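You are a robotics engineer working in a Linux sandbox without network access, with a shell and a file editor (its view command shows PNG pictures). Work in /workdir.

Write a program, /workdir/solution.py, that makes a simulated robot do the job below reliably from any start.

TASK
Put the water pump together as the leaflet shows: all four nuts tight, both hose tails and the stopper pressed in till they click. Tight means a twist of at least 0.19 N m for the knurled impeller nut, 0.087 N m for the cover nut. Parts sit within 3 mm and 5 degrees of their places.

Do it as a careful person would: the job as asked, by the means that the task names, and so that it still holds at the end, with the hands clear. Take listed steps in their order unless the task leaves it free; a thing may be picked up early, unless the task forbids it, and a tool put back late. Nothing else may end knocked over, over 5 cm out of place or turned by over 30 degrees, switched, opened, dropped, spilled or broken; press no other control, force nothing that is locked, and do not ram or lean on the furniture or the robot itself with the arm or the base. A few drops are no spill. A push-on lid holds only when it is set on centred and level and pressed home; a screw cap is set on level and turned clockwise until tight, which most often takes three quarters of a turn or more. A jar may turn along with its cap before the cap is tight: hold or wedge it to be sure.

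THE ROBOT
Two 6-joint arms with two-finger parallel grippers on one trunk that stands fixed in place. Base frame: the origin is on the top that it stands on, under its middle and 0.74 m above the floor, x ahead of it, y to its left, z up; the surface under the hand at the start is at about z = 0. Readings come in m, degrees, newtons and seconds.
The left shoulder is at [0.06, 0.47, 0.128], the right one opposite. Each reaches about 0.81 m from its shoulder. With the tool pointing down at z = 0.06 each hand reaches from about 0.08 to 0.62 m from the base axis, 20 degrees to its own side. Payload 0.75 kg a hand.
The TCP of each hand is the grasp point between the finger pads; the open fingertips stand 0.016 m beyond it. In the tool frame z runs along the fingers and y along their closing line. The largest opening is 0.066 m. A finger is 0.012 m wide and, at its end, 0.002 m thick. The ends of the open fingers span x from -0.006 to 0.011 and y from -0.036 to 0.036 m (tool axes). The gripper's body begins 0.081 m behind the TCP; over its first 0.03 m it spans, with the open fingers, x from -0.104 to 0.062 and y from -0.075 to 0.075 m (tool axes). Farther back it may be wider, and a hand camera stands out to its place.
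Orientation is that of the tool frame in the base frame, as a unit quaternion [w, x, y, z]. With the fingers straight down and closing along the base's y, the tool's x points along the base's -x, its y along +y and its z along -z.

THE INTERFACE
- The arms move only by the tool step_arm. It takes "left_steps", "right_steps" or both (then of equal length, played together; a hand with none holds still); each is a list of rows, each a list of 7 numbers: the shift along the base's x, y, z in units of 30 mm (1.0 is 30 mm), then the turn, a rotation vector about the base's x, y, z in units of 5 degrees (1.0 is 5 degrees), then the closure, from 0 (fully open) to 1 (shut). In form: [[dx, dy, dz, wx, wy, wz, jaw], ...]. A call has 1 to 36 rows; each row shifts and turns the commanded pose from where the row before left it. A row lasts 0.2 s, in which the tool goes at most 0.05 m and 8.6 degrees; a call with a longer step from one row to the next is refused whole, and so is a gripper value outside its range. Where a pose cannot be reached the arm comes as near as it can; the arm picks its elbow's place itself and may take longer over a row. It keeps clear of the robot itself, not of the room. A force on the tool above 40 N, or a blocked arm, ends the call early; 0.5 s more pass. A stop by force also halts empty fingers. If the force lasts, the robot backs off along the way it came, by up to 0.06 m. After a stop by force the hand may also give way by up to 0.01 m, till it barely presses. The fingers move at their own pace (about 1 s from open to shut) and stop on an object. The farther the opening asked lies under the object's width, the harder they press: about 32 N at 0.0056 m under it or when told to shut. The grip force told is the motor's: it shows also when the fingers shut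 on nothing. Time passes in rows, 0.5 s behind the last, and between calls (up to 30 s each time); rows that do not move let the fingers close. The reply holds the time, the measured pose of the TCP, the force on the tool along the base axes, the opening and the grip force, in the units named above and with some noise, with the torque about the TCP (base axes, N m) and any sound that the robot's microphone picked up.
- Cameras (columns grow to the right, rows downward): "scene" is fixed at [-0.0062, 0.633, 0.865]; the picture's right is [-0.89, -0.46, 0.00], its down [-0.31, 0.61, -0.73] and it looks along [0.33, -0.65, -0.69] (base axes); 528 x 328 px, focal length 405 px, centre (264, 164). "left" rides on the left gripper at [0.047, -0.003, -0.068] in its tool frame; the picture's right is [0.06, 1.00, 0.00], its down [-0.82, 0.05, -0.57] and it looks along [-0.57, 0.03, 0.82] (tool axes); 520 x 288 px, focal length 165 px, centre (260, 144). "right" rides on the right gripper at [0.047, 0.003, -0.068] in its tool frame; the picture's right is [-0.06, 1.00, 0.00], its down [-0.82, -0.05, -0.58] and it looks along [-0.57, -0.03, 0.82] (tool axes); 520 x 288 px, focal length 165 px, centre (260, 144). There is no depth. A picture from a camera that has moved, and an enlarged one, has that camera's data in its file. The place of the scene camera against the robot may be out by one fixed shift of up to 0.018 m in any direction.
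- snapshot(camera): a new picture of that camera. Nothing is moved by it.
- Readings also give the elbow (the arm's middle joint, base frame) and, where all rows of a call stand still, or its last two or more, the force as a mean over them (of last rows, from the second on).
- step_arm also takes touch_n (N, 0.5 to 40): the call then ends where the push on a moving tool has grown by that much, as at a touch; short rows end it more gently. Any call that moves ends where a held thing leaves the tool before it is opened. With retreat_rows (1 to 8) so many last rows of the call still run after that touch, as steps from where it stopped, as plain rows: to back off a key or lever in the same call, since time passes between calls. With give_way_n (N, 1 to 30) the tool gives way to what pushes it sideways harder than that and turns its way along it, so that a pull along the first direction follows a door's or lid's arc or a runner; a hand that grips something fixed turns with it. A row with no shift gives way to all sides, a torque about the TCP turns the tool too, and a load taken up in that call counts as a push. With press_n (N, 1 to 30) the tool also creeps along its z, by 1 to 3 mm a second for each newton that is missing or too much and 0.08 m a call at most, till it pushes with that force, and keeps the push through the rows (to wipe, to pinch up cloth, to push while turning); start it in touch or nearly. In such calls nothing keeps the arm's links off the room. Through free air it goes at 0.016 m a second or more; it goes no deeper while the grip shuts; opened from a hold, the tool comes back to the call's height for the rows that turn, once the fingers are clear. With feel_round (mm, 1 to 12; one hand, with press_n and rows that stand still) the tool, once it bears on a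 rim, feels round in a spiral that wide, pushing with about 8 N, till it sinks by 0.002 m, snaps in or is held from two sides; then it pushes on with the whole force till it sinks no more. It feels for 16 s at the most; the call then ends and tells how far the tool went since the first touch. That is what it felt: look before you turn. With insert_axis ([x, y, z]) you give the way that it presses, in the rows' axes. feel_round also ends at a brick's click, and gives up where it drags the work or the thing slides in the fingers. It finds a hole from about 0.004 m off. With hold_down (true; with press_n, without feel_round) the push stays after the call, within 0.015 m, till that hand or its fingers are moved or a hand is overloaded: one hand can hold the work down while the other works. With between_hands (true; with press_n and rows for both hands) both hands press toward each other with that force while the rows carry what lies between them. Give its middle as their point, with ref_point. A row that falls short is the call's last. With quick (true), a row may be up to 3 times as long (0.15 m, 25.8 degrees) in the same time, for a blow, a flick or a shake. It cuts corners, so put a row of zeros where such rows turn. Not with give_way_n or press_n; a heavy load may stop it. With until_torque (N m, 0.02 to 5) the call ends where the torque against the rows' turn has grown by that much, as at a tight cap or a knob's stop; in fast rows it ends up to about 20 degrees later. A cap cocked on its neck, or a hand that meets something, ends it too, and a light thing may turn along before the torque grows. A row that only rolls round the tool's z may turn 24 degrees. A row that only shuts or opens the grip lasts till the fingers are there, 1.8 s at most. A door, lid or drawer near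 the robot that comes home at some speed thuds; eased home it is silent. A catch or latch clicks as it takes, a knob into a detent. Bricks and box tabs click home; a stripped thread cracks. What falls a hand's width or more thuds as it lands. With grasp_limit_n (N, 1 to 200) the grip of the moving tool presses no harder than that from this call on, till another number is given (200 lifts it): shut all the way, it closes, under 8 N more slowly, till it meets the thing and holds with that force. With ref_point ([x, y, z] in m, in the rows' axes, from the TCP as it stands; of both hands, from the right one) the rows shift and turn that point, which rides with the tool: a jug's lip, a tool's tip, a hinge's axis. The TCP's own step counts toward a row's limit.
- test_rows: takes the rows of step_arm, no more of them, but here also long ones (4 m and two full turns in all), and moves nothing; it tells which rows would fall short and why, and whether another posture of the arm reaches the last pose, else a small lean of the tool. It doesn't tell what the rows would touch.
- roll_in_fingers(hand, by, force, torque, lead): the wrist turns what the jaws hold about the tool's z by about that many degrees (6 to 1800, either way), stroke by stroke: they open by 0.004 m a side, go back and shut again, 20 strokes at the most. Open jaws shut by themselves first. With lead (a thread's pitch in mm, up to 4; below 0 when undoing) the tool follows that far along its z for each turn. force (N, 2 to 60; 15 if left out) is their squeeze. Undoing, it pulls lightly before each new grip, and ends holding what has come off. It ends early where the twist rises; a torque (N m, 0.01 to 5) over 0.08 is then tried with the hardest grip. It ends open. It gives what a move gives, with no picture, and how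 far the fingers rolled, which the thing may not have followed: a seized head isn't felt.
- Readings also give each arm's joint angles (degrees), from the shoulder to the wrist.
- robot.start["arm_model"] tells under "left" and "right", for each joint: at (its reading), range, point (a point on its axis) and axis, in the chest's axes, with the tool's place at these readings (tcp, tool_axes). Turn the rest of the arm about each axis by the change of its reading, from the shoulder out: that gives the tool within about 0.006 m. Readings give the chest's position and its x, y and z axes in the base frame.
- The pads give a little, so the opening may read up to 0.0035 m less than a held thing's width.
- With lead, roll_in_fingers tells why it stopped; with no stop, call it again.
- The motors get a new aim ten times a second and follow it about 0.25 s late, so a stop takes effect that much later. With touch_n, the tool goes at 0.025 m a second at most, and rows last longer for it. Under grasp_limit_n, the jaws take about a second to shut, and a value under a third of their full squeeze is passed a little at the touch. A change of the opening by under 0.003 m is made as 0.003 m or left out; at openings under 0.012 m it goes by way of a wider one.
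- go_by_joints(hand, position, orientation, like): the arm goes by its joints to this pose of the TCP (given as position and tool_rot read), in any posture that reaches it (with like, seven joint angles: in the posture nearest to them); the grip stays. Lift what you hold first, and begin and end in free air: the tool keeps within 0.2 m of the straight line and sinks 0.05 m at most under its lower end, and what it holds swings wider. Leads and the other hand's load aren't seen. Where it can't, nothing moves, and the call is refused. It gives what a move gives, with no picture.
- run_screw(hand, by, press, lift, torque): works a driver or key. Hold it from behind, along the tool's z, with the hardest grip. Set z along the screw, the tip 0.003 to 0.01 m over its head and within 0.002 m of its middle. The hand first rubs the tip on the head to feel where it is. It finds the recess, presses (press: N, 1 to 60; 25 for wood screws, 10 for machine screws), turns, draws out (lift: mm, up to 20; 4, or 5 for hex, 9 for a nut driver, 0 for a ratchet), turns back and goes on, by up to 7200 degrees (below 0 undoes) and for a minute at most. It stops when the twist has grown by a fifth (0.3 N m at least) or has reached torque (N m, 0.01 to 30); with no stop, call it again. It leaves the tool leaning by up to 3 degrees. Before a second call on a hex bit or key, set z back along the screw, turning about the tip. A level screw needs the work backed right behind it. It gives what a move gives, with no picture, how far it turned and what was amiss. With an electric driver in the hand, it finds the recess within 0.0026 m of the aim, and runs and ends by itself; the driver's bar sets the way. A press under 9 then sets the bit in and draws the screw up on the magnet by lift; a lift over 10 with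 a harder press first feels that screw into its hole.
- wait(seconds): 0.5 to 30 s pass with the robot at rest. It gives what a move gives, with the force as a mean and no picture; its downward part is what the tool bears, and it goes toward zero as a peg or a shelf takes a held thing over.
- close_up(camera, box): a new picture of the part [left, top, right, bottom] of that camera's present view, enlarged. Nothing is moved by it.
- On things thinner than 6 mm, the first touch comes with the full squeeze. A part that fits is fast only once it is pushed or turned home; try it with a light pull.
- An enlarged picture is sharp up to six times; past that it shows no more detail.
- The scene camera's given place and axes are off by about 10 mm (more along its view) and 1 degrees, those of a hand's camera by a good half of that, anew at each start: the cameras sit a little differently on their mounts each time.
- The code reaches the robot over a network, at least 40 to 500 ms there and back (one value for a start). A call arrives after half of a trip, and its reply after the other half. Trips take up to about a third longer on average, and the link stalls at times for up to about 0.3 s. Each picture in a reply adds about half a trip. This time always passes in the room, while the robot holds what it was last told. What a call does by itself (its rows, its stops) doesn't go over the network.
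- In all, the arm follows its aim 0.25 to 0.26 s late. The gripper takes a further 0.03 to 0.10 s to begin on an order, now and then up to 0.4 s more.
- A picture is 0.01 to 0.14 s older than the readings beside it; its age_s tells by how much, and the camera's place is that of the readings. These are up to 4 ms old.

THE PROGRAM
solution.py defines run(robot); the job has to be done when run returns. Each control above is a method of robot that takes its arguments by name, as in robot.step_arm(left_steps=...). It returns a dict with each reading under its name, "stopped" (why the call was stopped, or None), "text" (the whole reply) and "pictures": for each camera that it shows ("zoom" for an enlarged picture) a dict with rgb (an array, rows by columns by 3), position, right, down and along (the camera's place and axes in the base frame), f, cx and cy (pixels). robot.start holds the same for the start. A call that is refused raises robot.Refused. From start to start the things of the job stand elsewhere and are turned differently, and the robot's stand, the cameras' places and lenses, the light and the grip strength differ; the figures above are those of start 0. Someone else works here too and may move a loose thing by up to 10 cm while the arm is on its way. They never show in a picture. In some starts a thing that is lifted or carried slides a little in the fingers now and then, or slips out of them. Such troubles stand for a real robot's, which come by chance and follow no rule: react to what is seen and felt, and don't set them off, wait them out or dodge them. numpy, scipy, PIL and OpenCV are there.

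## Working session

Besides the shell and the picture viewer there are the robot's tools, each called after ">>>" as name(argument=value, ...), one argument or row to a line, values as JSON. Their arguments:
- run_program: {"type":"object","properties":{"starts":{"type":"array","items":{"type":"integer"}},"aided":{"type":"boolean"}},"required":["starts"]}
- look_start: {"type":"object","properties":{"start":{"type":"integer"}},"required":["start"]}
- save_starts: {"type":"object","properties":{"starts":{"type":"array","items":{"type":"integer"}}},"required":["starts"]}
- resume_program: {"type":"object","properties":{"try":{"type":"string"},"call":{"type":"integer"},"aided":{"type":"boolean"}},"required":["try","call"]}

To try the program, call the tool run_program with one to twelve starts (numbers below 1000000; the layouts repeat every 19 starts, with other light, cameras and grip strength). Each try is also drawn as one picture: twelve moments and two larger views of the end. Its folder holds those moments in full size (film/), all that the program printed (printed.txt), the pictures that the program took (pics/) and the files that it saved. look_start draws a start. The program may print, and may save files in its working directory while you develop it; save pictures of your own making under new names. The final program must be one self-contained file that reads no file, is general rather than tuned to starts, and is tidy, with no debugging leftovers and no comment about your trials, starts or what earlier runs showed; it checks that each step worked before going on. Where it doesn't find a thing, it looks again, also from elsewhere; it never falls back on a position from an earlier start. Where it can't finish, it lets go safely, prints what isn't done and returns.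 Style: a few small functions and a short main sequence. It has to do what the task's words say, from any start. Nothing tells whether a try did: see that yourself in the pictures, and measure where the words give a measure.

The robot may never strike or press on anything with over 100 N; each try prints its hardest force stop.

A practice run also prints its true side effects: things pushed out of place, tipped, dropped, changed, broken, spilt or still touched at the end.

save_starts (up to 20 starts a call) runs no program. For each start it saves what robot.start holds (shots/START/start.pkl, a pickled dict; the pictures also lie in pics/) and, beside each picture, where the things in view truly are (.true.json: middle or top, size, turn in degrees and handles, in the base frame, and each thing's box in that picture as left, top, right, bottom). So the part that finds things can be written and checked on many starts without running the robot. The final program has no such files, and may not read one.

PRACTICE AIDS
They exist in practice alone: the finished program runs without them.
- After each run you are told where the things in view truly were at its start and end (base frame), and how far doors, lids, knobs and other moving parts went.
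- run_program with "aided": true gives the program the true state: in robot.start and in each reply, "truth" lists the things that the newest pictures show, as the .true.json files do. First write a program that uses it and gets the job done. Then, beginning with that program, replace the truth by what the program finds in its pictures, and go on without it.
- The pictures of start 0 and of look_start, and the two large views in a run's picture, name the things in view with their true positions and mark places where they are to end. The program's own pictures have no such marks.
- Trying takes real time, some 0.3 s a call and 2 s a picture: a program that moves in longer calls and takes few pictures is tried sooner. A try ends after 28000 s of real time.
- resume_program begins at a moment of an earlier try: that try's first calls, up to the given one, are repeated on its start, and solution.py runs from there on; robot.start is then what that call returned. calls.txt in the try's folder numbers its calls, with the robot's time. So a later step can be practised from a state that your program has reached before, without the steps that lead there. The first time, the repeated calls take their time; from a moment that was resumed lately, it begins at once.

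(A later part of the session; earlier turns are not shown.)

```bash
cd /workdir && cat src/c_parts.py src/d_arm.py
```

```text
# ---------------------------------------------------------------- the things of the job

STUDS = ray(np.array([0, 120, 240])) * 49
SOCKETS = {"black tail": (0, 17.45), "orange tail": (0, -17.45), "stopper": (24, 0)}
BOARD_TOP, FLANGE_TOP = 0.012, 0.137

MOTOR = Shape((0, 0, 0, "0 -12 blue, 58 -12 blue, 58 0 blue, 0 0"),
              (0, 0, 0, "5 0 any ~, 5 34.6 metal, 4 34.6 metal ~, 4 46 metal ~, 3 47 metal, 0 47"),
              *[(x, y, 0, "3 0 metal ~, 3 29 metal ~, 2 30 metal, 0 30") for x, y, _ in STUDS])
RING = Shape((0, 0, 0, "5.35 0 black, 15 0 black, 15 4.8 black, 13.15 4.8 white, 13.15 9 white, 5.35 9 any, 5.35 0 ~"))
SEAL = Shape((0, 0, 0, "5.3 0 black, 12 0 black, 12 4.5 any, 11 5 any ~, 11 10.8 any ~, 12 10.8 metal, 12 14 metal,"
                       "5.3 14 any, 5.3 0 ~"))
IMPELLER = Shape((0, 0, 0, "5.3 0 brass, 28.5 0 brass, 28.5 8.5 brass, 10.5 8.5 brass, 10.5 14 brass, 5.3 14 any, 5.3 0 ~"))
KNURLED = Shape((0, 0, 0, "4.15 0 metal, 12.8 0 metal, 12.8 11 metal, 4.15 11 any, 4.15 0 ~"))
GASKET = Shape((0, 0, 0, "35.6 0 red, 58 0 red, 58 3 red, 35.6 3 red, 35.6 0 ~"),
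               *[(x, y, 0, "3.5 3.01 any ~, 3.4 3.01") for x, y, _ in STUDS])
COVER = Shape((0, 0, 0, "0 0 blue, 58 0 blue, 58 7.4 blue, 34.4 7.4 blue, 34.4 50 blue, 0 50"),
              *[(0, y, 0, "13.5 50 blue, 13.5 67.8 blue, 9.25 67.8 any, 9.25 52 ~") for y in (17.45, -17.45)],
              (24, 0, 0, "7.05 50 blue, 7.05 67.8 blue, 4.1 67.8 any, 4.1 52 ~"),
              *[(x, y, 0, "3.35 7.41 any ~, 3.25 7.41") for x, y, _ in STUDS])
NUT = Shape((0, 0, 6, "0 0 metal, 5 0 metal, 5 18 metal, 0 18"))
STOPPER = Shape((0, 0, 0, "0 0 yellow, 3 0 yellow, 4 1.5 yellow ~, 4 16 yellow, 7 16 yellow, 7 30 yellow, 0 30"))
STRAINER = Shape((0, 0, 0, "9 0 metal, 12.5 0 any, 12.5 29 metal, 10.5 32 metal, 0 32"))


def hose_tail(paint):
    return Shape((0, 0, 0, "5 0 P, 7.5 0 P, 9 2 P ~, 9 16".replace("P", paint)),
                 (0, 0, 6, "0 16 P, 12 16 P, 12 24 P, 0 24".replace("P", paint)),
                 (0, 0, 0, "8 24 P, 7 32.7 P ~, 8 32.7 P, 6.7 41.3 P ~, 7.7 41.3 P, 6.4 50 P, 5 50".replace("P", paint)))


def finger_edges(width):
    """The edges of both fingers that their own camera sees against the table."""
    lines = []
    for side in (-1, 1):
        y = width / MM / 2
        lines += [[(4.9 + 0.207 * d, side * (y + 1.75 + 0.438 * d), -d) for d in (1, 22)],
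                  [(-4.9 - 0.355 * d, side * (y - 0.07 + 0.1 * d), -d) for d in (1, 22)],
                  [(x, side * y, 0) for x in (-4.2, 4.2)]]
    return Shape(lines=lines)


def finger_planes(width):
    """Each finger, a little enlarged, as the planes that bound it (inside is negative)."""
    return [np.array([[0, 0, 1, -0.8 * MM], [1, 0, 0.21, -5.7 * MM], [-1, 0, 0.36, -5.7 * MM],
                      [0, -side, -0.1, width / 2 - 0.8 * MM], [0, side, 0.45, -width / 2 - 2.6 * MM]])
            for side in (-1, 1)]


def hand_points(width):
    """Points on the hand, each with the room (last column) that it needs round it."""
    fingers = [(x * (4.9 + (0.207 if x > 0 else 0.355) * d), side * (width / MM / 2 + y), -d, d / 12)
               for d in (0, 5, 10, 16, 23, 31, 40, 55, 75) for x in (-1, 0, 1) for side in (-1, 1)
               for y in (0.1 * d, 1.75 + 0.44 * d)]
    body = product((-38, 0, 30), (-75, -38, 0, 38, 75), (-97, -130), [10])
    bracket = product((-68, -97), (-25, 25), (-106, -150), [10])
    camera = product([60], (-22, 22), (-79, -105), [10])
    return np.array([*fingers, *body, *bracket, *camera, (0, 0, -180, 45)]) * MM

# ---------------------------------------------------------------- one arm

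FULL_OPENING = 0.066
DEAD_BAND = np.array([0.06, 1.1, 0.3, 0.08, 0.08, 0.1])
USUAL_LAG = np.array([0, -1.3, -0.4, 0, 0, 0])
TIP = np.array([2.5, 0, 16, 0, 0, 0])


class Arm:
    """One arm. The hand's frame lies between the fingertips; the trim makes up for what the motors misread."""

    def __init__(self, robot, side):
        self.robot, self.side, start = robot, side, robot.start
        self.shoulder = np.add(start["chest position"], start["arm_model"][side]["point"][1])
        self.read(start)
        picture = start["pictures"][side]
        self.mount = inv(self.tool) @ self.camera_pose(picture)
        self.focal, self.frame = picture["f"], np.array(picture["rgb"].shape[1::-1])
        self.lens = inv(nudge(np.eye(4), TIP)) @ self.mount
        self.trim, self.lag, self.push = np.zeros(14), np.zeros(6), np.zeros(6)
        self.command, self.aim, self.jaw = self.q, self.q, 0.0
        self.held, self.hold, self.sightings = None, None, []

    def read(self, reply):
        self.reply, self.width = reply, reply[self.side + "_width"]
        w, x, y, z = reply[self.side + "_tool_rot"]
        self.tool = pose(reply[self.side + "_position"], Rotation.from_quat([x, y, z, w]).as_rotvec(degrees=True))
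        self.q = backward(pose(-self.shoulder) @ self.tool)[0]

    @staticmethod
    def camera_pose(picture):
        axes = np.c_[picture["right"], picture["down"], picture["along"]]
        return pose(picture["position"], Rotation.from_matrix(axes).as_rotvec(degrees=True))

    def frames(self, trim):
        return pose(self.shoulder + trim[11:] * MM), nudge(np.eye(4), TIP + trim[5:11]), np.r_[trim[:5], 0]

    def hands(self, q, trim=None):
        """True poses of the hand at rows of joint readings."""
        base, tip, offset = self.frames(self.trim if trim is None else trim)
        return base @ forward(q + offset)[2] @ tip

    def joints(self, T):
        """Joint readings at which the hand truly has these poses."""
        base, tip, offset = self.frames(self.trim)
        return backward(inv(base) @ T @ inv(tip)) - offset

    @property
    def hand(self):
        return self.hands(self.q)[0]

    def send(self, commands, rest=0):
        """Plays joint commands as rows, split where a row would be too long."""
        commands, rows = [self.command, *commands], []
        for a, b in zip(commands, commands[1:]):
            step = gap(*forward([a, b])[2])
            only_roll = np.abs(b - a)[:5].max() < 1e-6
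            count = int(max(norm(step[:3]) / 42, norm(step[3:]) / (22 if only_roll else 7.8))) + 1
            T = forward(np.linspace(a, b, count + 1))[2]
            rows += [[*row, self.jaw] for row in (gap(T[:-1], T[1:]) / [30, 30, 30, 5, 5, 5]).tolist()]
        rows += [[0.0] * 6 + [self.jaw]] * rest
        self.command = commands[-1]
        for i in range(0, len(rows), 36):
            self.read(self.robot.step_arm(**{self.side + "_steps": rows[i:i + 36]}))
            if self.reply["stopped"]:
                self.command, self.aim, self.push = self.q + self.lag, self.q, np.zeros(6)
                raise Failed(f"the {self.side} arm was stopped: {self.reply['stopped']}")

    def anchor(self):
        """Rows only tell steps; this sets the commanded pose itself, so that it is known. Needs free air."""
        T = pose(self.shoulder) @ forward(self.q)[2][0]
        x, y, z, w = Rotation.from_matrix(T[:3, :3]).as_quat().tolist()
        self.command, self.aim, self.lag, self.push = self.q, self.q, USUAL_LAG, np.zeros(6)
        self.read(self.robot.go_by_joints(hand=self.side, position=T[:3, 3].tolist(), orientation=[w, x, y, z],
                                          like=list(self.reply[self.side + "_joint angles"])))

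    def drive(self, path, learn=0.0):
        """Leads the joints along the path, each commanded ahead by its friction's dead band, the way it moves.

        In free air the error that is left is learned as lag; in touch (learn=0) it tells of the push."""
        commands, turned = [], self.aim
        for q in path:
            moved = np.abs(q - turned) > 0.08
            self.push, turned = np.where(moved, np.sign(q - turned) * DEAD_BAND, self.push), np.where(moved, q, turned)
            commands.append(q + self.lag + self.push)
        self.aim = path[-1]
        self.send(commands)
        self.lag = self.lag + learn * (self.aim - self.q)

    def glide(self, T, pace=4, learn=0.0):
        """Moves the hand straight to pose T by at most so many mm a row; gives what is left of the way."""
        start = self.hands(self.aim)[0]
        step = gap(start, T)
        count = int(max(norm(step[:3]), 3 * norm(step[3:])) / pace) + 1
        path = self.joints(np.array([nudge(start, step * (i + 1) / count) for i in range(count)]))
        if joint_room(path).min() < -3 or np.abs(np.diff([self.aim, *path], axis=0)).max() > 40:
            raise Failed(f"the {self.side} arm does not reach")
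        self.drive(path, learn)
        return gap(self.hand, T)

    def arrive(self, T, within=0.6, depth=1.5):
        """Glides to pose T. The joints stick and slip in small moves, so a miss is mended by a new run-up."""
        back = gap(T, self.hands(self.aim)[0])[:3]
        for again in (True, True, True, True, False):
            miss = self.glide(T, 3, learn=0.7)
            if not again or (norm(miss[:2]) < within and abs(miss[2]) < depth):
                return miss
            self.glide(pose(back / norm(back) * 0.014) @ T, 5, learn=0)
            within += 0.1

    def relax(self):
        """Commands the joints to where they are, so that the hand does not push."""
        self.aim, self.push = self.q, np.zeros(6)
        self.send([self.q + self.lag])

    def roll(self, degrees):
        """Turns the last joint alone."""
        self.aim = self.aim + np.eye(6)[5] * degrees
        self.send([self.command + np.eye(6)[5] * degrees])

    def open(self, width):
        self.jaw = float(np.clip(1 - width / FULL_OPENING, 0, 1))
        self.send([], rest=1)

    def shut(self, force):
        self.jaw = 1.0
        self.read(self.robot.step_arm(**{self.side + "_steps": [[0.0] * 6 + [1.0]] * 2}, grasp_limit_n=force))

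    def view(self, point, radius):
        """An enlarged picture of the ball round a point of the room."""
        seen = carry(inv(self.hand @ self.lens), point)
        size, depth = self.frame, max(seen[2], 0.02)
        half = size / size[1] * np.clip(self.focal * radius * norm(seen) / depth ** 2, 24, size[1] / 2)
        centre = np.clip(self.focal * seen[:2] / depth + size / 2, half, size - half)
        box = np.clip(np.round([*centre - half, *centre + half]), 0, [*size, *size]).astype(int).tolist()
        picture = self.robot.close_up(camera=self.side, box=box)["pictures"]["zoom"]
        self.q = backward(pose(-self.shoulder) @ self.camera_pose(picture) @ inv(self.mount))[0]
        view = View(picture, self.hand @ self.lens, [planes @ inv(self.hand) for planes in finger_planes(self.width)])
        view.q = self.q
        return view

    def learn_lens(self):
        """Finds how the camera sits against the fingers, from pictures of them at two openings."""
        views, shapes = [], []
        for width in (0.03, FULL_OPENING):
            self.open(width)
            self.send([], rest=2)
            view = self.view(self.hand[:3, 3], 0.033)
            view.T, view.fingers = self.lens, []
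            views.append(view)
            shapes.append(finger_edges(self.width))
        spread = np.array([6, 6, 6, 0.5, 0.5, 0.5])
        T, share = best_fit(views[:1], shapes[0], np.eye(4), spread, tries=40, reaches=(24, 16, 10, 6, 4, 3))
        T, share = fit(views[1:], shapes[1], T, spread, prior=np.eye(4), reaches=(8, 5, 4, 3))
        if share < 0.6:
            raise Failed(f"the {self.side} camera does not show its fingers")
        self.lens = inv(T) @ self.lens
```

```bash
cd /workdir && cat src/e_plan.py src/f_look.py
```

```text
# ---------------------------------------------------------------- the bench, and ways through it

TRUNK = Shape((0, 0, 0, "0 0 any, 60 0 any, 60 70 any, 35 70 any, 35 900 any, 0 900"))
ARM_BASE = Shape((0, 0, 0, "0 0 any, 100 0 any, 100 25 any, 55 25 any, 55 180 any, 0 180"))
MOTOR_BODY = Shape((0, 0, 0, "0 -125 any, 56 -125 any, 56 -12 any, 0 -12"))
MOTOR_BOXES = [((0, 0, -0.119), (0.07, 0.07, 0.006)), ((-0.055, 0, -0.06), (0.025, 0.035, 0.03))]
LEAFLET_BOX = (0.318, 0.13, 0.005), (0.1, 0.215, 0.145)


def box_distance(points, T, middle, half):
    return (np.abs(carry(inv(T), points) - middle) - half).max(1)


class Thing:
    """A part: its shape, how it is gripped (heights on its axis, opening) and its pose T once that is known."""

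    def __init__(self, name, shape, width=0, heights=(), turns=range(0, 360, 15), reach=0, force=200):
        self.name, self.shape, self.width, self.force = name, shape, width * MM, force
        self.heights, self.turns, self.reach = heights, turns, reach
        self.T, self.seat = None, None

    @property
    def middle(self):
        return carry(self.T, self.shape.middle)

    @property
    def opening(self):
        return min(self.width + 0.012, FULL_OPENING)

    def grips(self, leans):
        """Poses of the hand in the part's frame, and a cost for each: a deep, upright grip is best."""
        turn, lean, height, depth, flip = np.array(list(product(
            self.turns, leans, self.heights, (4, 2, 0), (0, 180) if self.reach else [0])), float).T
        place = pose(np.c_[0 * turn, 0 * turn + self.reach, height] * MM)
        cost = np.abs(lean) / 40 + (4 - depth) / 2 + np.abs(height - self.heights[0]) / 3
        return spin(turn) @ place @ leaning(0, lean, flip) @ rise(depth * MM), cost


class Bench:
    """All that is known of the work place."""

    def __init__(self, robot):
        self.robot, self.arms = robot, [Arm(robot, side) for side in ("left", "right")]
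        self.motor, self.things, self.board, self.site = Thing("motor", MOTOR), [], None, None

    def solids(self, skip=()):
        held = [arm.held for arm in self.arms]
        return [(t.shape, t.T) for t in [self.motor, *self.things] if t.T is not None and t not in skip and t not in held]

    def distance(self, points, skip=()):
        """How far points are from the table and from all that stands on it."""
        d = points[:, 2].copy()
        solids = self.solids(skip) + [(TRUNK, np.eye(4))] + [(ARM_BASE, pose(a.shoulder * [1, 1, 0])) for a in self.arms]
        boxes = [self.board] if self.board else []
        if self.motor.T is not None:
            solids.append((MOTOR_BODY, self.motor.T))
            boxes += [(self.motor.T, *box) for box in MOTOR_BOXES] + [(self.site, *LEAFLET_BOX)]
        for shape, T in solids:
            near = norm(points - carry(T, shape.middle), axis=1) < shape.radius + 0.07
            d[near] = np.minimum(d[near], shape.distance(carry(inv(T), points[near])))
        return np.min([d] + [box_distance(points, *box) for box in boxes], 0)

    def room(self, arm, T, width, skip=(), load=False):
        """The least clearance (m) of hand, forearm and load at each pose of the hand."""
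        T, points = T.reshape(-1, 4, 4), hand_points(width)
        if load and arm.held:
            outline = carry(arm.hold, arm.held.shape.fixed[0][::5])
            points = np.r_[points, np.c_[outline, np.zeros(len(outline))]]
        elbow, wrist, _ = forward(arm.joints(T))
        links = arm.shoulder + np.stack([wrist + (elbow - wrist) * u for u in (0, 0.2, 0.4)], 1)
        world = np.concatenate([carry(T, points[:, :3]), links], 1)
        return (self.distance(world.reshape(-1, 3), skip).reshape(len(T), -1) - np.r_[points[:, 3], [0.05] * 3]).min(1)

    def path(self, arm, corners):
        """The joint path through these corners in steps of a row, or None if it passes too near something."""
        path = [corners[0]]
        for a, b in zip(corners, corners[1:]):
            step = gap(*arm.hands(np.array([a, b])))
            path += list(np.linspace(a, b, int(max(norm(step[:3]) / 26, np.abs(b - a).max() / 6)) + 2)[1:])
        T = arm.hands(np.array(path))
        room = self.room(arm, T, arm.width, load=True)
        from_ends = [room[i] + 0.25 * norm(T[:, :3, 3] - T[i, :3, 3], axis=1) for i in (0, -1)]
        return np.array(path[1:]) if np.all(room > np.min(from_ends, 0).clip(max=0.03) - 0.004) else None

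    def travel(self, arm, q):
        """Takes the arm to these joint angles, by raised corners where the straight way is not free."""
        routes = [[arm.aim, q]]
        for spread in np.linspace(2, 16, 150):
            swing = RNG.normal(size=(2, 6)) * [1, 0, 1, 0, 1, 0] * spread - RNG.uniform(0, 2.5, (2, 1)) * spread * np.eye(6)[1]
            routes.append([arm.aim, *np.clip([arm.aim, q] + swing, JOINT_LOW, JOINT_HIGH), q])
        for route in routes:
            path = self.path(arm, route)
            if path is not None:
                return arm.drive(path)
        raise Failed(f"no free way for the {arm.side} arm")

    def park(self, arm):
        self.travel(arm, np.array([np.copysign(12, arm.shoulder[1]), -22, 92, 0, 95, 0]))

    def go(self, arm, T):
        """Takes this hand to pose T, and the other one out of its way."""
        for other in self.arms:
            if other is not arm and other.q[0] * np.sign(other.shoulder[1]) < 8:
                self.park(other)
        self.travel(arm, arm.joints(T)[0])

    def merit(self, arm, T, width, skip=()):
        """Rates poses of the hand by their clearance and joint room; at -inf they are unfit."""
        shape, T = T.shape[:-2], T.reshape(-1, 4, 4)
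        slack, room = joint_room(arm.joints(T)), np.zeros(len(T))
        if np.any(slack > 2):
            room[slack > 2] = self.room(arm, T[slack > 2], width, skip) / MM
        return np.where(room > 0.6, -2 / np.maximum(room, 0.1) - 12 / np.maximum(slack, 1), -np.inf).reshape(shape)

# ---------------------------------------------------------------- looking

def doubt(shift, height, tilt, turn):
    return np.array([shift, shift, height, tilt, tilt, turn], float)


def viewpoints(bench, arm, point, distances, leans=(0, 15, 30, 45)):
    """Free poses of the hand from which its camera sees the point clear of the fingers."""
    heading = bearing(point - arm.shoulder)
    turn, lean, roll, distance = np.array(list(product(range(-60, 61, 30), leans, range(-90, 91, 45), distances))).T
    T = leaning(heading + turn, lean, roll)
    T[:, :3, 3] = point - carry(T, [arm.lens[:3, 3]])[:, 0] - distance[:, None] * (T[:, :3, :3] @ [-0.29, 0, 0.957])
    return T[(joint_room(arm.joints(T)) > 12) & (bench.room(arm, T, FULL_OPENING, load=True) > 0.02)]


def nearest(arm, poses):
    if not len(poses):
        raise Failed(f"the {arm.side} arm has no place to look from")
    return poses[np.abs(arm.joints(poses) - arm.q).sum(1).argmin()]


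def look(bench, arm, thing, T=None, margin=0.008):
    """A close-up of a thing, with all that may hide it as screens."""
    T = thing.T if T is None else T
    view = arm.view(carry(T, thing.shape.middle), thing.shape.radius + margin)
    view.screens = [s for s in bench.solids([thing]) if norm(s[1][:3, 3] - T[:3, 3]) < 0.2]
    if arm.held and arm.held is not thing:
        view.screens.append((arm.held.shape, arm.hand @ arm.hold))
    return view


def fit_trims(bench):
    """Fits both arms' trims, and the motor's place on the board, to all sightings of the motor."""
    spread = np.r_[np.tile([2.5] * 5 + [3, 3, 3, 1.5, 1.5, 3, 6, 6, 6], 2), 50, 50, 10]

    def motor(x):
        return nudge(bench.motor.T, [x[28], x[29], 0, 0, 0, x[30]])

    def misses(x):
        rows = [x / spread]
        for arm, trim in zip(bench.arms, (x[:14], x[14:28])):
            if arm.sightings:
                q, seen = map(np.array, zip(*arm.sightings))
                rows.append((gap(arm.hands(q, trim) @ arm.lens @ seen, motor(x)) / np.repeat([0.3, 0.12], 3)).ravel())
        return np.concatenate(rows)
    result = least_squares(misses, np.r_[bench.arms[0].trim, bench.arms[1].trim, 0, 0, 0], loss="soft_l1", f_scale=2)
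    bench.arms[0].trim, bench.arms[1].trim, bench.motor.T = result.x[:14], result.x[14:28], motor(result.x)
    return result.fun[31:].reshape(-1, 6)


def calibrate(bench, arm):
    """Looks at the motor from several sides, and learns from that where the hand truly is."""
    motor = bench.motor
    for i in range(12):
        poses = viewpoints(bench, arm, motor.middle, [0.16 if i else 0.21], leans=(0, 20, 40))
        if arm.sightings:
            unlike = norm((arm.joints(poses)[:, None] - [q for q, _ in arm.sightings]) * [2, 2, 2, 1, 1, 0.7], axis=2).min(1)
            poses = poses[[np.argsort(unlike)[int(len(poses) * RNG.uniform(0.85, 0.99))]]]
        bench.go(arm, nearest(arm, poses))
        wide = len(arm.sightings) < 3
        view = look(bench, arm, motor, margin=0.02 if wide else 0)
        T, share = best_fit([view], MOTOR, motor.T, doubt(10, 8, 3, 5) if wide else doubt(3, 3, 1, 1.5),
                            tries=40 if wide else 10, reaches=(24, 16, 10, 6, 4, 3))
        NOTE(bench, view, [(MOTOR, T)], f"calib {share:.2f} {gap(motor.T, T)}")
        if share > 0.55:
            arm.sightings.append((view.q, inv(view.T) @ T))
            res = fit_trims(bench)
        if len(arm.sightings) >= 7:
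            print(arm.side, arm.trim, np.sqrt((res**2).mean(0)))
            return
    raise Failed(f"the {arm.side} camera does not find the motor")
```

```bash
cd /workdir && cat src/g_handle.py dev/common.py dev/dbg.py dev/m5.py dev/mk.sh dev/build.py dev/off.py
```

```text
# ---------------------------------------------------------------- picking and placing

LEANS = (0, 15, -15, 30, -30, 45, -45, 55, -55)
STANDOFF = 0.045


def locate(bench, arm, thing, spread, least=0.4):
    """Fits the thing's pose to a close-up from where the hand is."""
    view = look(bench, arm, thing, margin=1.5 * spread[0] * MM + 0.002)
    reach = view.f * spread[0] * MM / norm(thing.middle - view.T[:3, 3])
    T, share = best_fit([view], thing.shape, thing.T, spread, tries=24, reaches=[r for r in (24, 16, 10) if r < 2 * reach] + [6, 4, 3])
    NOTE(bench, view, [(thing.shape, T)], f"{thing.name} {share:.2f} {gap(thing.T, T)}")
    if share < least:
        raise Failed(f"the {thing.name} is not where it should be")
    thing.T = T


def check_hold(bench, arm, spread=doubt(3, 2, 5, 3)):
    """Sees how the part sits in the fingers."""
    thing = arm.held
    if abs(arm.width - thing.width + 0.0015) > 0.004:
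        raise Failed(f"the {thing.name} is not in the fingers")
    thing.T = arm.hand @ arm.hold
    before = arm.hand
    locate(bench, arm, thing, spread)
    arm.hold = inv(arm.hand) @ thing.T


def reach_merit(bench, arm, thing, goals, grips, lift):
    """For each grip (rows) and goal (columns): how well the hand can bring the part down there."""
    T = goals[None] @ grips[:, None]
    return sum(bench.merit(arm, rise(h) @ T, thing.width + 0.006, [thing]) for h in (0, lift))


def choose_grip(bench, thing, goals, lift, leans=LEANS):
    """The best (merit, arm, grip) to take the thing from where it lies to one of the goals."""
    options = []
    for arm in bench.arms:
        grips, cost = thing.grips(leans)
        merit = sum(bench.merit(arm, thing.T @ grips @ rise(-back), thing.opening) for back in (0, STANDOFF)) - cost
        fit_to_pick = [i for i in np.argsort(-merit) if merit[i] > -np.inf]
        fit_to_pick = fit_to_pick[:30] + fit_to_pick[30::len(fit_to_pick) // 50 + 1]
        if fit_to_pick:
            merit = merit[fit_to_pick] + reach_merit(bench, arm, thing, goals, grips[fit_to_pick], lift).max(1)
            options.append((merit.max(), arm, grips[fit_to_pick[merit.argmax()]]))
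    return max(options, key=lambda option: option[0], default=(-np.inf, None, None))


def pick(bench, arm, thing, grip):
    arm.open(thing.opening)
    bench.go(arm, thing.T @ grip @ rise(-STANDOFF))
    locate(bench, arm, thing, doubt(5, 3, 3, 5))
    arm.glide(thing.T @ grip @ rise(-0.02), learn=0.8)
    locate(bench, arm, thing, doubt(1.5, 1.5, 2, 2))
    arm.arrive(thing.T @ grip, within=1, depth=1)
    arm.shut(thing.force)
    print("  shut", arm.width, arm.reply[arm.side + "_grip_force"], gap(arm.hand, thing.T @ grip))
    arm.held, arm.hold = thing, inv(arm.hand) @ thing.T
    arm.glide(rise(0.05) @ arm.hand, 5)
    check_hold(bench, arm)


def lower(arm, goal, heights):
    """Brings the held part down the goal's axis, stage by stage."""
    for h in heights:
        left = arm.glide(goal @ rise(h * MM) @ inv(arm.hold), 3, learn=0)
        print("  lower", h, left, arm.reply[arm.side + "_force"], arm.width)


def release(arm):
    thing = arm.held
    thing.T = arm.hand @ arm.hold
    arm.relax()
    arm.open(min(thing.width + 0.007, FULL_OPENING))
    arm.held = None


def seat_pose(thing):
    return thing.base.T @ thing.seat


def height_over_seat(bench, arm, thing):
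    """Looks how far (mm) a part that was put on stands above its seat."""
    seat = seat_pose(thing)
    view = look(bench, arm, thing, seat @ rise(thing.entry * MM / 2), thing.entry * MM / 3 + 0.003)
    fits = [fit([view], thing.shape, seat @ rise(h * MM), doubt(1, 2, 1.5, 1), reaches=(10, 6, 4, 3))
            for h in np.arange(-1, thing.entry + 3, 1.5)]
    T, share = max(fits, key=lambda f: f[1])
    NOTE(bench, view, [(thing.shape, T)], f"{thing.name} seat {share:.2f} {gap(seat, T)}")
    if share < 0.35:
        raise Failed(f"the {thing.name} is not on the pump")
    thing.T = T
    return gap(seat, T)[2]


def put_on(bench, arm, thing):
    """Threads the held part onto its seat, as far as it goes with a light push, and lets go."""
    lift = (thing.entry + 25) * MM
    seats = thing.seat @ thing.spins
    thing.seat = seats[reach_merit(bench, arm, thing, thing.base.T @ seats, inv(arm.hold)[None], lift)[0].argmax()]

    def over(height):
        return seat_pose(thing) @ rise(height * MM) @ inv(arm.hold)
    bench.go(arm, over(thing.entry + 30))
    for _ in range(4):
        arm.glide(over(thing.entry + 16), learn=0.8)
        check_hold(bench, arm)
        locate(bench, arm, thing.base, doubt(2, 2, 1, 1))
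        print("  hover", arm.arrive(over(thing.entry + 2.5)))
        for height in [*np.arange(thing.entry - 7, 1, -9), -1]:
            miss = arm.glide(over(height), 3)
            print("  lower", height, miss, arm.reply[arm.side + "_force"])
            if miss[2] < -4:
                break
        if height - miss[2] < thing.entry - 2.5:
            return release(arm)
        arm.glide(over(thing.entry + 28))
    raise Failed(f"the {thing.name} does not go on")


def press(bench, thing, top, opening):
    """Pushes a part home with the fingertips on a face that lies so many mm above its foot."""
    turn, lean = np.array(list(product(range(0, 360, 15), (0, 8, -8, 16, -16, 24, -24, 32, -32)))).T
    tips = rise(top * MM) @ leaning(turn, lean) @ pose(np.outer(-4 * np.sign(lean), [MM, 0, 0]))
    seat, lift = seat_pose(thing), gap(seat_pose(thing), thing.T)[2] * MM
    merits = [sum(bench.merit(arm, seat @ rise(h) @ tips, opening, [thing, bench.motor]) for h in (0, lift + 0.03))
              - np.abs(lean) / 4 for arm in bench.arms]
    which, best = np.unravel_index(np.argmax(merits), np.shape(merits))
    arm = bench.arms[which]
    print("  press", arm.side, lean[best], np.max(merits))
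    arm.open(opening)
    bench.go(arm, seat @ rise(lift + 0.04) @ tips[best])
    arm.glide(seat @ rise(lift + 0.025) @ tips[best], learn=0.8)
    lift = height_over_seat(bench, arm, thing) * MM
    home = aligned(thing.T) @ rise(-lift) @ tips[best]
    arm.arrive(rise(lift + 0.004) @ home, within=0.8, depth=2.5)
    aim, force = np.array([0, 0, lift + 0.004]), np.zeros(3)
    for _ in range(30):
        aim += np.r_[0.12 * force[:2] * (force[2] > 10), -np.clip((33 - force[2]) / 3.5, 1, 6)] * MM
        arm.glide(pose(aim) @ home, 2)
        force = np.array(arm.reply[arm.side + "_force"])
        print("   push", aim * 1e3, gap(home, arm.hand), force)
        if force[2] > 32:
            break
    arm.glide(rise(lift + 0.035) @ home, 3)
    return arm
def NOTE(b,v,items,tag):
    shot(b,v,items,tag)
    if not tag.startswith('calib'): print(' ',b.robot.n,tag)
HEX=range(30,390,60)
def make_things():
    return [Thing('ring',RING,30,[5.5,7]),Thing('seal',SEAL,24,[7,9]),Thing('impeller',IMPELLER,57,[5.5,7]),Thing('knurled',KNURLED,26,[6,8]),
        Thing('gasket',GASKET,22.4,[2.5],reach=46.8,force=15),Thing('cover',COVER,62,[60],(0,180)),
        *[Thing(f'nut{i}',NUT,10,[13],HEX) for i in range(3)],
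        Thing('black tail',hose_tail('black'),16,[37]),Thing('orange tail',hose_tail('orange'),16,[37]),Thing('stopper',STOPPER,14,[24]),Thing('strainer',STRAINER,25,[22])]
TN={'ring':'ceramic seal ring','seal':'sprung shaft seal','impeller':'brass impeller','knurled':'knurled impeller nut','gasket':'pump gasket','cover':'pump cover','nut':'cover nut','black tail':'black hose tail','orange tail':'orange hose tail','stopper':'priming stopper','strainer':'inlet strainer'}
def from_truth(b,truth):
    truth=list(truth)
    m=[t for t in truth if t['name']=='pump motor'][0]['centre']
    b.motor.T=pose([m[0],m[1],FLANGE_TOP]); b.site=pose([m[0],m[1],FLANGE_TOP]); b.board=(b.site,(0.145,0,-0.131),(0.275,0.35,0.006))
    for th in b.things:
        c=[t for t in truth if t['name']==TN[th.name.rstrip('012')]]
        if not c: print('no truth',th.name); continue
        t=c[0]; truth.remove(t)
        R=spin(t['yaw']+90)@pose(turn=[0,t['tilt'],0]); th.T=pose(t['centre'])@R@pose(-th.shape.middle)

np.set_printoptions(precision=1)
VERB=[0]
_glide=Arm.glide
def glide(s,T,*a,**k):
    m=_glide(s,T,*a,**k)
    if VERB[0]: print('    g',s.robot.n,m,'lag',s.lag)
    return m
Arm.glide=glide

LOG=[]
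_send=Arm.send
def send(s,commands,rest=0):
    q0=s.q; _send(s,commands,rest); r=s.reply
    LOG.append(dict(side=s.side,q0=q0,q=s.q,cmd=s.command,push=s.push,aim=s.aim,F=r[s.side+'_force'],M=r[s.side+'_torque'],held=s.held and s.held.name,n=s.robot.n))
    for k in r:
        if 'sound' in k or 'hear' in k: print('  SOUND',s.robot.n,k,r[k])
Arm.send=send
_dump=dump
def dump(): _dump(); pickle.dump(LOG,open('log.pkl','wb'))
SPINS=spin(np.arange(0,360,15))
def begin(robot):
    b=Bench(Counted(robot)); b.things=make_things(); from_truth(b,TRUTH)
    T={t.name:t for t in b.things}
    def S(n,base,at,entry,spins=SPINS): t=T[n]; t.base=base; t.seat=pose(np.array(at)*MM); t.entry=entry; t.spins=spins
    S('ring',b.motor,(0,0,0),47); S('seal',b.motor,(0,0,9),38); S('impeller',b.motor,(0,0,23),24); S('knurled',b.motor,(0,0,37),10)
    S('gasket',b.motor,(0,0,0),30,spin(np.array([0,120,240]))); S('cover',b.motor,(0,0,3),27,spin(np.array([0])))
    for i in range(3): S(f'nut{i}',T['cover'],STUDS[i]+[0,0,7.4],19.6)
    S('black tail',T['cover'],(0,17.45,51.8),16); S('orange tail',T['cover'],(0,-17.45,51.8),16); S('stopper',T['cover'],(24,0,51.8),16)
    S('strainer',T['black tail'],(0,0,24),26)
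    if CK:
        for v in CK['things'].values():
            if v['seat'] is None: del v['seat']
        restore(b,CK)
    else:
        for a in b.arms[::-1]:
            b.travel(a,np.array([np.copysign(25,a.shoulder[1]),-8,102,0,78,0.]))
            a.anchor(); a.learn_lens(); calibrate(b,a)
        checkpoint(b,'cal')
    return b,{t.name:t for t in b.things}
def run(robot):
    try: main(*begin(robot))
    except Exception: print(traceback.format_exc()[-700:])
    dump()

def fetch(b,th,leans=LEANS):
    m,a,g=choose_grip(b,th,seat_pose(th)@th.spins,(th.entry+25)*MM,leans); print(th.name,round(m,1),a and (a.side,round(angle(g[:3,2],-UP)),g[:3,3]*1e3))
    pick(b,a,th,g); return a
def mount(b,th):
    a=fetch(b,th); put_on(b,a,th); a.glide(rise(0.05)@a.hand,5); return a,height_over_seat(b,a,th)
def extra(r): return [l for l in r['text'].split('\n') if not l.startswith(('left','right_','chest','t:'))]

# ================= development only
import pickle, base64, traceback, time, zlib
np.set_printoptions(precision=2,suppress=True,linewidth=170)
START0={'stopped': None, 't': 0.0, 'left_position': [0.3001, 0.4697, 0.3264], 'left_tool_rot': [-0.004, 0.001, 1.0, 0.001], 'left_force': [0.3, 0.3, -0.7], 'left_torque': [0.01, 0.04, -0.01], 'left_width': 0.0659, 'left_grip_force': 0.0, 'left_joint angles': [0.2, -19.2, 0.0, 90.7, -0.1, 109.0, 0.0], 'left_elbow': [0.0168, 0.4701, 0.431], 'right_position': [0.3049, -0.1818, 0.3287], 'right_tool_rot': [-0.004, 0.0, 1.0, -0.006], 'right_force': [-0.3, 0.2, -1.1], 'right_torque': [0.03, 0.02, 0.03], 'right_width': 0.0659, 'right_grip_force': 0.1, 'right_joint angles': [49.7, 8.4, 0.0, 59.6, 0.0, 112.8, 49.6], 'right_elbow': [0.1269, -0.3918, 0.416], 'chest position': [-0.0001, 0.0001, 0.1281], 'chest axes': [[1.0, 0.0004, 0.0], [-0.0004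, 1.0, 0.0], [0.0, 0.0, 1.0]], 'pictures': {'scene': {'position': [-0.0062, 0.633, 0.865], 'right': [-0.89, -0.4559, 0.0], 'down': [-0.3127, 0.6105, -0.7277], 'along': [0.3318, -0.6476, -0.6859], 'f': 405.1, 'cx': 264.0, 'cy': 164.0, 'age_s': 0.046, 'rgb': None}, 'right': {'position': [0.2594, -0.1791, 0.3984], 'right': [0.0592, 0.9982, -0.0104], 'down': [0.822, -0.0429, 0.5678], 'along': [0.5663, -0.0422, -0.8231], 'f': 164.6, 'cx': 260.0, 'cy': 144.0, 'age_s': 0.043, 'rgb': None}, 'left': {'position': [0.2548, 0.4656, 0.3948], 'right': [-0.0571, 0.9983, 0.0036], 'down': [0.8219, 0.0449, 0.568], 'along': [0.5669, 0.0354, -0.8231], 'f': 164.6, 'cx': 260.0, 'cy': 144.0, 'age_s': 0.038, 'rgb': None}}, 'arm_model': {'left': {'at': [0.2, -19.23, 0.0, 90.74, -0.08, 108.95, -0.02], 'range': [[-175.0, 175.0], [-104.0, 70.0], [0.0, 0.0], [2.0, 178.0], [-175.0, 175.0], [-105.0, 126.0], [-175.0, 175.0]], 'point': [[0.06, 0.47, -0.048], [0.06, 0.47, 0.0], [0.06, 0.47, 0.0], [0.0174, 0.4701, 0.3029], [0.2071, 0.4695, 0.3663], [0.3019, 0.4692, 0.398], [0.3011, 0.4693, 0.2933]], 'axis': [[0.0, 0.0, -1.0], [0.0035, 1.0, 0.0], [0.0, 0.0, 0.0], [0.0035, 1.0, 0.0], [-0.9484, 0.0033, -0.3171], [0.003, 1.0, 0.0014], [0.0081, -0.0014, 1.0]], 'slides': [False, False, False, False, False, False, False], 'tcp': [0.3004, 0.4694, 0.1983], 'tool_axes': [[-1.0, 0.0026, 0.0073], [0.0026, 1.0, 0.0014], [-0.0073, 0.0014, -1.0]]}, 'right': {'at': [49.67, 8.38, 0.0, 59.62, -0.05, 112.82, 49.59], 'range': [[-175.0, 175.0], [-104.0, 70.0], [0.0, 0.0], [2.0, 178.0], [-175.0, 175.0], [-105.0, 126.0], [-175.0, 175.0]], 'point': [[0.06, -0.47, -0.048], [0.06, -0.47, 0.0], [0.06, -0.47, 0.0], [0.1264, -0.3917, 0.2881], [0.2465, -0.2504, 0.363], [0.3065, -0.1797, 0.4005], [0.3056, -0.1809, 0.2958]], 'axis': [[0.0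, 0.0, 1.0], [-0.7623, 0.6472, 0.0], [0.0, 0.0, 0.0], [-0.7623, 0.6472, 0.0], [0.6001, 0.7068, 0.3745], [-0.7621, 0.6475, -0.0008], [-0.0087, -0.0114, -0.9999]], 'slides': [False, False, False, False, False, False, False], 'tcp': [0.3048, -0.182, 0.2008], 'tool_axes': [[-1.0, -0.0002, 0.0079], [-0.0003, 0.9999, -0.0114], [-0.0079, -0.0114, -0.9999]]}}}
for _p in START0['pictures'].values(): _p['rgb']=np.zeros((288,520,3),np.uint8)
class Counted:
    def __init__(s,r,n=0): s.r=r; s.n=n; s.start=START0 if CK else r.start; s.Refused=r.Refused; s.t=0
    def __getattr__(s,k):
        f=getattr(s.r,k)
        def call(**kw):
            s.n+=1; out=f(**kw); s.t=out.get('t',s.t)
            if out.get('stopped'): print('  STOP',s.n,k,out['stopped'])
            return out
        return call
def draw(v,items,sc=1,col=(255,0,255)):
    im=cv2.resize(v.rgb,None,fx=sc,fy=sc,interpolation=cv2.INTER_CUBIC)
    for sh,T in items:
        for u in (v.pixels(carry(T,v.match(sh,T,3)[0]))+.5)*sc-.5:
            cv2.circle(im,tuple(np.round(u*4).astype(int).tolist()),2,col,-1,cv2.LINE_AA,2)
    return im
SHOTS=[]
def shot(b,v,items,tag):
    n=b.robot.n; im=draw(v,items); t=f'{n} {tag}'
    cv2.putText(im,t,(3,12),cv2.FONT_HERSHEY_SIMPLEX,0.42,(0,0,0),3); cv2.putText(im,t,(3,12),cv2.FONT_HERSHEY_SIMPLEX,0.42,(255,255,0),1)
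    cv2.imwrite(f's{n:04d}_{tag.split()[0]}.png',im[...,::-1])
    SHOTS.append(dict(n=n,tag=tag,name=tag.split()[0],rgb=v.rgb,f=v.f,cx=v.centre[0]+.5,cy=v.centre[1]+.5,T=v.T,fingers=v.fingers,poses=[T for _,T in items]))
def dump(): pickle.dump(SHOTS,open('shots.pkl','wb'))
def checkpoint(b,tag,**extra):
    A=[{k:(v.name if isinstance(v,Thing) else v) for k,v in vars(a).items() if k not in('robot','reply')} for a in b.arms]
    st=dict(n=b.robot.n,arms=A,things={t.name:{k:v for k,v in vars(t).items() if k in('T','seat')} for t in [b.motor,*b.things]},
            rest={k:v for k,v in vars(b).items() if k in('board','site')},extra=extra,rng=RNG.bit_generator.state)
    pickle.dump(st,open(f'ck_{tag}.pkl','wb')); print('CK',tag,'call',b.robot.n,'t',b.robot.t)
def restore(b,st):
    by={t.name:t for t in [b.motor,*b.things]}
    for k,v in st['things'].items(): vars(by[k]).update(v)
    for a,d in zip(b.arms,st['arms']): vars(a).update(d); a.held=by.get(a.held)
    vars(b).update(st['rest']); b.robot.n=st['n']; RNG.bit_generator.state=st['rng']
def main(b,T):
    a=b.arms[1]; a.lag=np.array([.1,-1.4,-.4,0,0,.2])
    height_over_seat(b,a,T['seal']); a=press(b,T['seal'],14,0.015); height_over_seat(b,a,T['seal']); checkpoint(b,'seal')
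    mount(b,T['impeller']); checkpoint(b,'imp')
    a=fetch(b,T['knurled']); checkpoint(b,'kpick')
    put_on(b,a,T['knurled']); a.glide(rise(0.04)@a.hand,5); height_over_seat(b,a,T['knurled']); checkpoint(b,'kput')
#!/bin/bash
# mk.sh main.py start [checkpoint]
cd /workdir
python - <<P > /tmp/main.py
import pickle
print('TRUTH=',pickle.load(open('dev/truths.pkl','rb'))[$2%19]); print(open('dev/common.py').read()); print(open('$1').read())
P
python dev/build.py /tmp/main.py $3
# usage: build.py main.py [checkpoint.pkl]
import sys,glob,base64,zlib,pickle
src=''.join(open(f).read() for f in sorted(glob.glob('/workdir/src/*.py')))
if len(sys.argv)>1:
    src+=open('/workdir/dev/dbg.py').read()
    ck='None'
    if len(sys.argv)>2:
        raw=open(sys.argv[2],'rb').read(); ck='pickle.loads(zlib.decompress(base64.b64decode(%r)))'%base64.b64encode(zlib.compress(raw)); print('resume at call',pickle.loads(raw)['n'])
    src+='\nCK=%s\n'%ck+open(sys.argv[1]).read()
compile(src,'solution.py','exec'); open('/workdir/solution.py','w').write(src); print(len(src.splitlines()),'lines')
import glob
for f in sorted(glob.glob('/workdir/src/*.py')): exec(open(f).read())
exec(open('/workdir/dev/tools.py').read())
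def shots(run): 
    out={}
    for s in pickle.load(open(f'/workdir/runs/{run}/shots.pkl','rb')):
        v=View(s,s['T'],s['fingers']); v.poses=s['poses']; v.tag=s['tag']; v.name=s['name']; out[s['n']]=v
    return out
def ck(run,tag): return pickle.load(open(f'/workdir/runs/{run}/ck_{tag}.pkl','rb'))
```

View /workdir/start0/pics/000_scene.png

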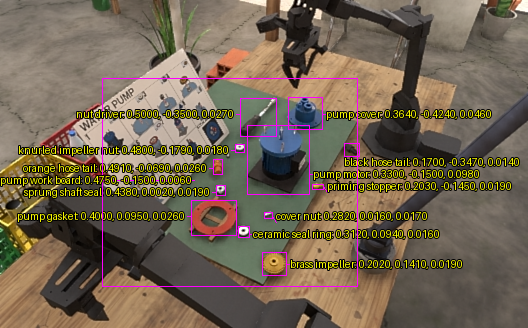

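```bash
cd /workdir && cat dev/tools.py dev/mont.py && ls runs runs/025_start0 runs/007_start0 | head -120; tail -5 runs/025_start0/calls.txt; cat runs/025_start0/printed.txt | tail -40
```

```text
import pickle, inspect, time, glob, json, os, sys
np.set_printoptions(precision=2,suppress=True,linewidth=170)
def campose(p):
    T=pose(p['position']); T[:3,:3]=Rotation.from_matrix(np.c_[p['right'],p['down'],p['along']]).as_matrix(); return T
def load(run): return {d['name']:d for d in pickle.load(open(f'/workdir/runs/{run}/log.pkl','rb'))}
def pic(d): return list(d['pictures'].values())[0]
def draw(v,items,sc=1,col=(255,0,255)):
    im=cv2.resize(v.rgb,None,fx=sc,fy=sc,interpolation=cv2.INTER_CUBIC)
    for sh,T in items:
        for u in (v.pixels(carry(T,v.match(sh,T,3)[0]))+.5)*sc-.5:
            cv2.circle(im,tuple(np.round(u*4).astype(int).tolist()),3,col,-1,cv2.LINE_AA,2)
    return im
def sheet(ims,cols,path='/tmp/v.png',sc=1):
    ims=[cv2.resize(i,None,fx=sc,fy=sc,interpolation=cv2.INTER_AREA) for i in ims]
    h=max(i.shape[0] for i in ims); w=max(i.shape[1] for i in ims); W=np.zeros((h*((len(ims)+cols-1)//cols),w*cols,3),np.uint8)
    for k,i in enumerate(ims): W[k//cols*h:k//cols*h+i.shape[0],k%cols*w:k%cols*w+i.shape[1]]=i
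    cv2.imwrite(path,W[...,::-1])
def label(im,t):
    im=im.copy(); cv2.putText(im,t,(3,12),cv2.FONT_HERSHEY_SIMPLEX,0.42,(0,0,0),3); cv2.putText(im,t,(3,12),cv2.FONT_HERSHEY_SIMPLEX,0.42,(255,255,0),1); return im
def rp(par): return {k:round(float(v),3) for k,v in par.items()}
def bundle(par,groups,free,reaches=(8,6,4,3,3),sig=3.0):
    """groups: [views, makers(par)->Shape per view, T, spread]; fits shape parameters and group poses"""
    par=dict(par); pri=[g[2] for g in groups]
    for reach in reaches:
        obs=[]
        for g in groups:
            o=[]
            for v,mk in zip(g[0],g[1]):
                sh=mk(par); T=g[2]; pl,px,ac,w=v.match(sh,T,reach); eye=carry(inv(T),v.T[:3,3]); allp=sh.edges(eye)[0]
                if not len(pl): continue
                idx=np.array([np.argmin(((allp-p)**2).sum(1)) for p in pl])
                K=[]
                for k in free:
                    e=mk({**par,k:par[k]+1e-3}).edges(eye)[0]
                    if len(e)!=len(allp): e=2*allp-mk({**par,k:par[k]-1e-3}).edges(eye)[0]
                    K.append(((v.pixels(carry(T,e[idx]))-v.pixels(carry(T,pl)))*ac).sum(1)/1e-3)
                J=np.stack([((v.pixels(carry(nudge(T,s*1e-2),pl))-v.pixels(carry(T,pl)))*ac).sum(1)/1e-2 for s in np.eye(6)],1)
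                r=((px-v.pixels(carry(T,pl)))*ac).sum(1); o.append((np.array(K).T.reshape(len(r),-1),J,r,w/(1+(3*r/reach)**2)))
            obs.append([np.concatenate(z) for z in zip(*o)])
        n=len(free); N=n+6*len(groups); H=np.zeros((N,N)); b=np.zeros(N); H[:n,:n]=np.eye(n)/sig**2
        for i,(K,J,r,w) in enumerate(obs):
            ix=np.r_[np.arange(n),n+6*i+np.arange(6)]; A=np.c_[K,J]; H[np.ix_(ix,ix)]+=A.T@(A*w[:,None]); b[ix]+=A.T@(w*r)
            S=np.asarray(groups[i][3],float)**-2; H[ix[n:],ix[n:]]+=S; b[ix[n:]]+=S*gap(groups[i][2],pri[i])
        x=np.linalg.solve(H,b)
        for k,dx in zip(free,x): par[k]+=dx
        for i,g in enumerate(groups): g[2]=nudge(g[2],x[n+6*i:n+6*i+6])
    return par,[float(np.sqrt((o[3]*o[2]**2).sum()/o[3].sum())) for o in obs]
def toolpose(r,h):
    T=pose(r[h+'_position']); T[:3,:3]=Rotation.from_quat(r[h+'_tool_rot'],scalar_first=True).as_matrix(); return T
import sys
from PIL import Image, ImageDraw
import os
# usage: mont.py cols scale files...
cols=int(sys.argv[1]); sc=float(sys.argv[2]); fs=sys.argv[3:]
ims=[]
for f in fs:
    rot=f.endswith('@'); f=f.rstrip('@')
    im=Image.open(f).convert('RGB')
    if rot: im=im.rotate(180)
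    im=im.resize((int(im.width*sc),int(im.height*sc)),Image.LANCZOS); ImageDraw.Draw(im).text((3,2),os.path.basename(f)[:-4],fill=(255,255,0)); ims.append(im)
w=max(i.width for i in ims)+2; h=max(i.height for i in ims)+2
W=Image.new('RGB',(w*cols,h*((len(ims)+cols-1)//cols)))
for i,im in enumerate(ims): W.paste(im,((i%cols)*w,(i//cols)*h))
W.save('/tmp/v.png'); print(W.size)
runs:
002_start1
003_start0
004_start0
005_start0
006_start0
007_start0
008_start0
008_start9
009_start0
010_start0
011_start0
012_start1
012_start2
012_start3
012_start7
013_start0
014_start0
015_start0
016_start0
017_start0
018_start0
019_start0
019_start3
020_start0
021_start0
022_start0
023_start0
024_start0
025_start0

runs/007_start0:
black_hose_tail0.png
black_hose_tail1.png
brass_impeller0.png
brass_impeller1.png
calls.txt
ceramic_seal_ring0.png
ceramic_seal_ring1.png
cover_nut0.png
cover_nut1.png
film
film.png
inlet_strainer0.png
inlet_strainer1.png
knurled_impeller_nut0.png
log.pkl
pics
priming_stopper0.png
priming_stopper1.png
printed.txt
pump_cover0.png
pump_cover1.png
pump_gasket0.png
pump_gasket1.png
pump_motor0.png
pump_motor1.png
solution.py
sprung_shaft_seal1.png

runs/025_start0:
calls.txt
ck_seal.pkl
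film
film.png
log.pkl
pics
printed.txt
s0118_seal.png
s0122_seal.png
s0138_seal.png
s0141_impeller.png
s0143_impeller.png
shots.pkl
solution.py
139 240.7 s step_arm
140 244.9 s step_arm
141 245.1 s close_up
142 247.5 s step_arm
143 247.7 s close_up
  118 seal seat 0.74 [-0.   0.4 19.6 -0.1  1.5  0. ]
  press right 0 -0.880888555218794
  122 seal seat 0.72 [ 0.2  0.5 19.5  0.1  2.2 -0. ]
   push [ 0.   0.  17.5] [-0.1  0.3 19.7  0.3 -0.2 -0. ] [ 3.   4.3 16.9]
   push [ 0.4  0.5 12.9] [-0.   0.5 19.7  0.4 -0.4 -0.1] [ 2.   1.9 18.5]
   push [0.6 0.7 8.8] [ 0.2  0.7 16.7  0.6 -0.5 -0. ] [ 1.8  1.6 19.3]
   push [0.8 0.9 4.9] [ 0.1  0.6 13.8  0.6 -0.6 -0. ] [-1.7 -1.  20.4]
   push [0.6 0.8 1.3] [ 0.5  0.8  9.1  0.7 -0.6 -0. ] [ 0.8  0.6 19.4]
   push [ 0.7  0.9 -2.6] [ 0.2  0.7  6.6  0.8 -0.7 -0. ] [ 0.2  0.7 19.7]
   push [ 0.7  1.  -6.4] [ 0.1  0.5  3.1  0.8 -0.7 -0. ] [-0.6  0.3 20.2]
   push [  0.7   1.  -10.1] [ 0.3  0.4  0.1  0.9 -0.7 -0.1] [-0.5  0.7 19.9]
   push [  0.6   1.1 -13.8] [ 0.4  0.5  0.1  1.2 -1.  -0. ] [ 0.  -1.  26.9]
   push [  0.6   1.  -15.5] [ 0.7  0.8 -0.   1.2 -1.  -0. ] [-1.8 -0.6 30.2]
   push [  0.4   0.9 -16.5] [ 0.8  0.7 -0.   1.4 -1.1 -0.1] [-1.1 -0.4 29.8]
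   push [  0.3   0.9 -17.5] [ 0.7  0.7  0.1  1.6 -1.2 -0.1] [-0.4  0.3 31. ]
   push [  0.2   0.9 -18.5] [ 0.7  0.7  0.1  1.7 -1.3 -0.1] [ 0.5 -0.2 32.1]
  138 seal seat 0.57 [ 0.6 -0.6  2.7 -2.   1.4 -0. ]
CK seal call 138 t 236.7
impeller -4.3 ('right', 15, array([ 0.9, -0.5,  3.1]))
  141 impeller 0.45 [-4.2  0.7 -2.8  1.3 -0.4 -0. ]
  143 impeller 0.39 [ 0.2 -0.2  0.2 -0.1 -0.  -0. ]
n(*begin(robot))
         ~~~~^^^^^^^^^^^^^^^
  File "solution.py", line 961, in main
    mount(b,T['impeller']); checkpoint(b,'imp')
    ~~~~~^^^^^^^^^^^^^^^^^
  File "solution.py", line 955, in mount
    a=fetch(b,th); put_on(b,a,th); a.glide(rise(0.05)@a.hand,5); return a,height_over_seat(b,a,th)
  File "solution.py", line 953, in fetch
    pick(b,a,th,g); return a
    ~~~~^^^^^^^^^^
  File "solution.py", line 753, in pick
    locate(bench, arm, thing, doubt(1.5, 1.5, 2, 2))
    ~~~~~~^^^^^^^^^^^^^^^^^^^^^^^^^^^^^^^^^^^^^^^^^^
  File "solution.py", line 713, in locate
    raise Failed(f"the {thing.name} is not where it should be")
<run_path>.Failed: the impeller is not where it should be
```

```bash
cd /workdir/runs/007_start0 && python ../../dev/mont.py 3 0.9 brass_impeller0.png brass_impeller1.png sprung_shaft_seal1.png knurled_impeller_nut0.png cover_nut0.png cover_nut1.png black_hose_tail0.png black_hose_tail1.png inlet_strainer0.png inlet_strainer1.png priming_stopper0.png priming_stopper1.png
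```

```text
(1410, 1044)
```

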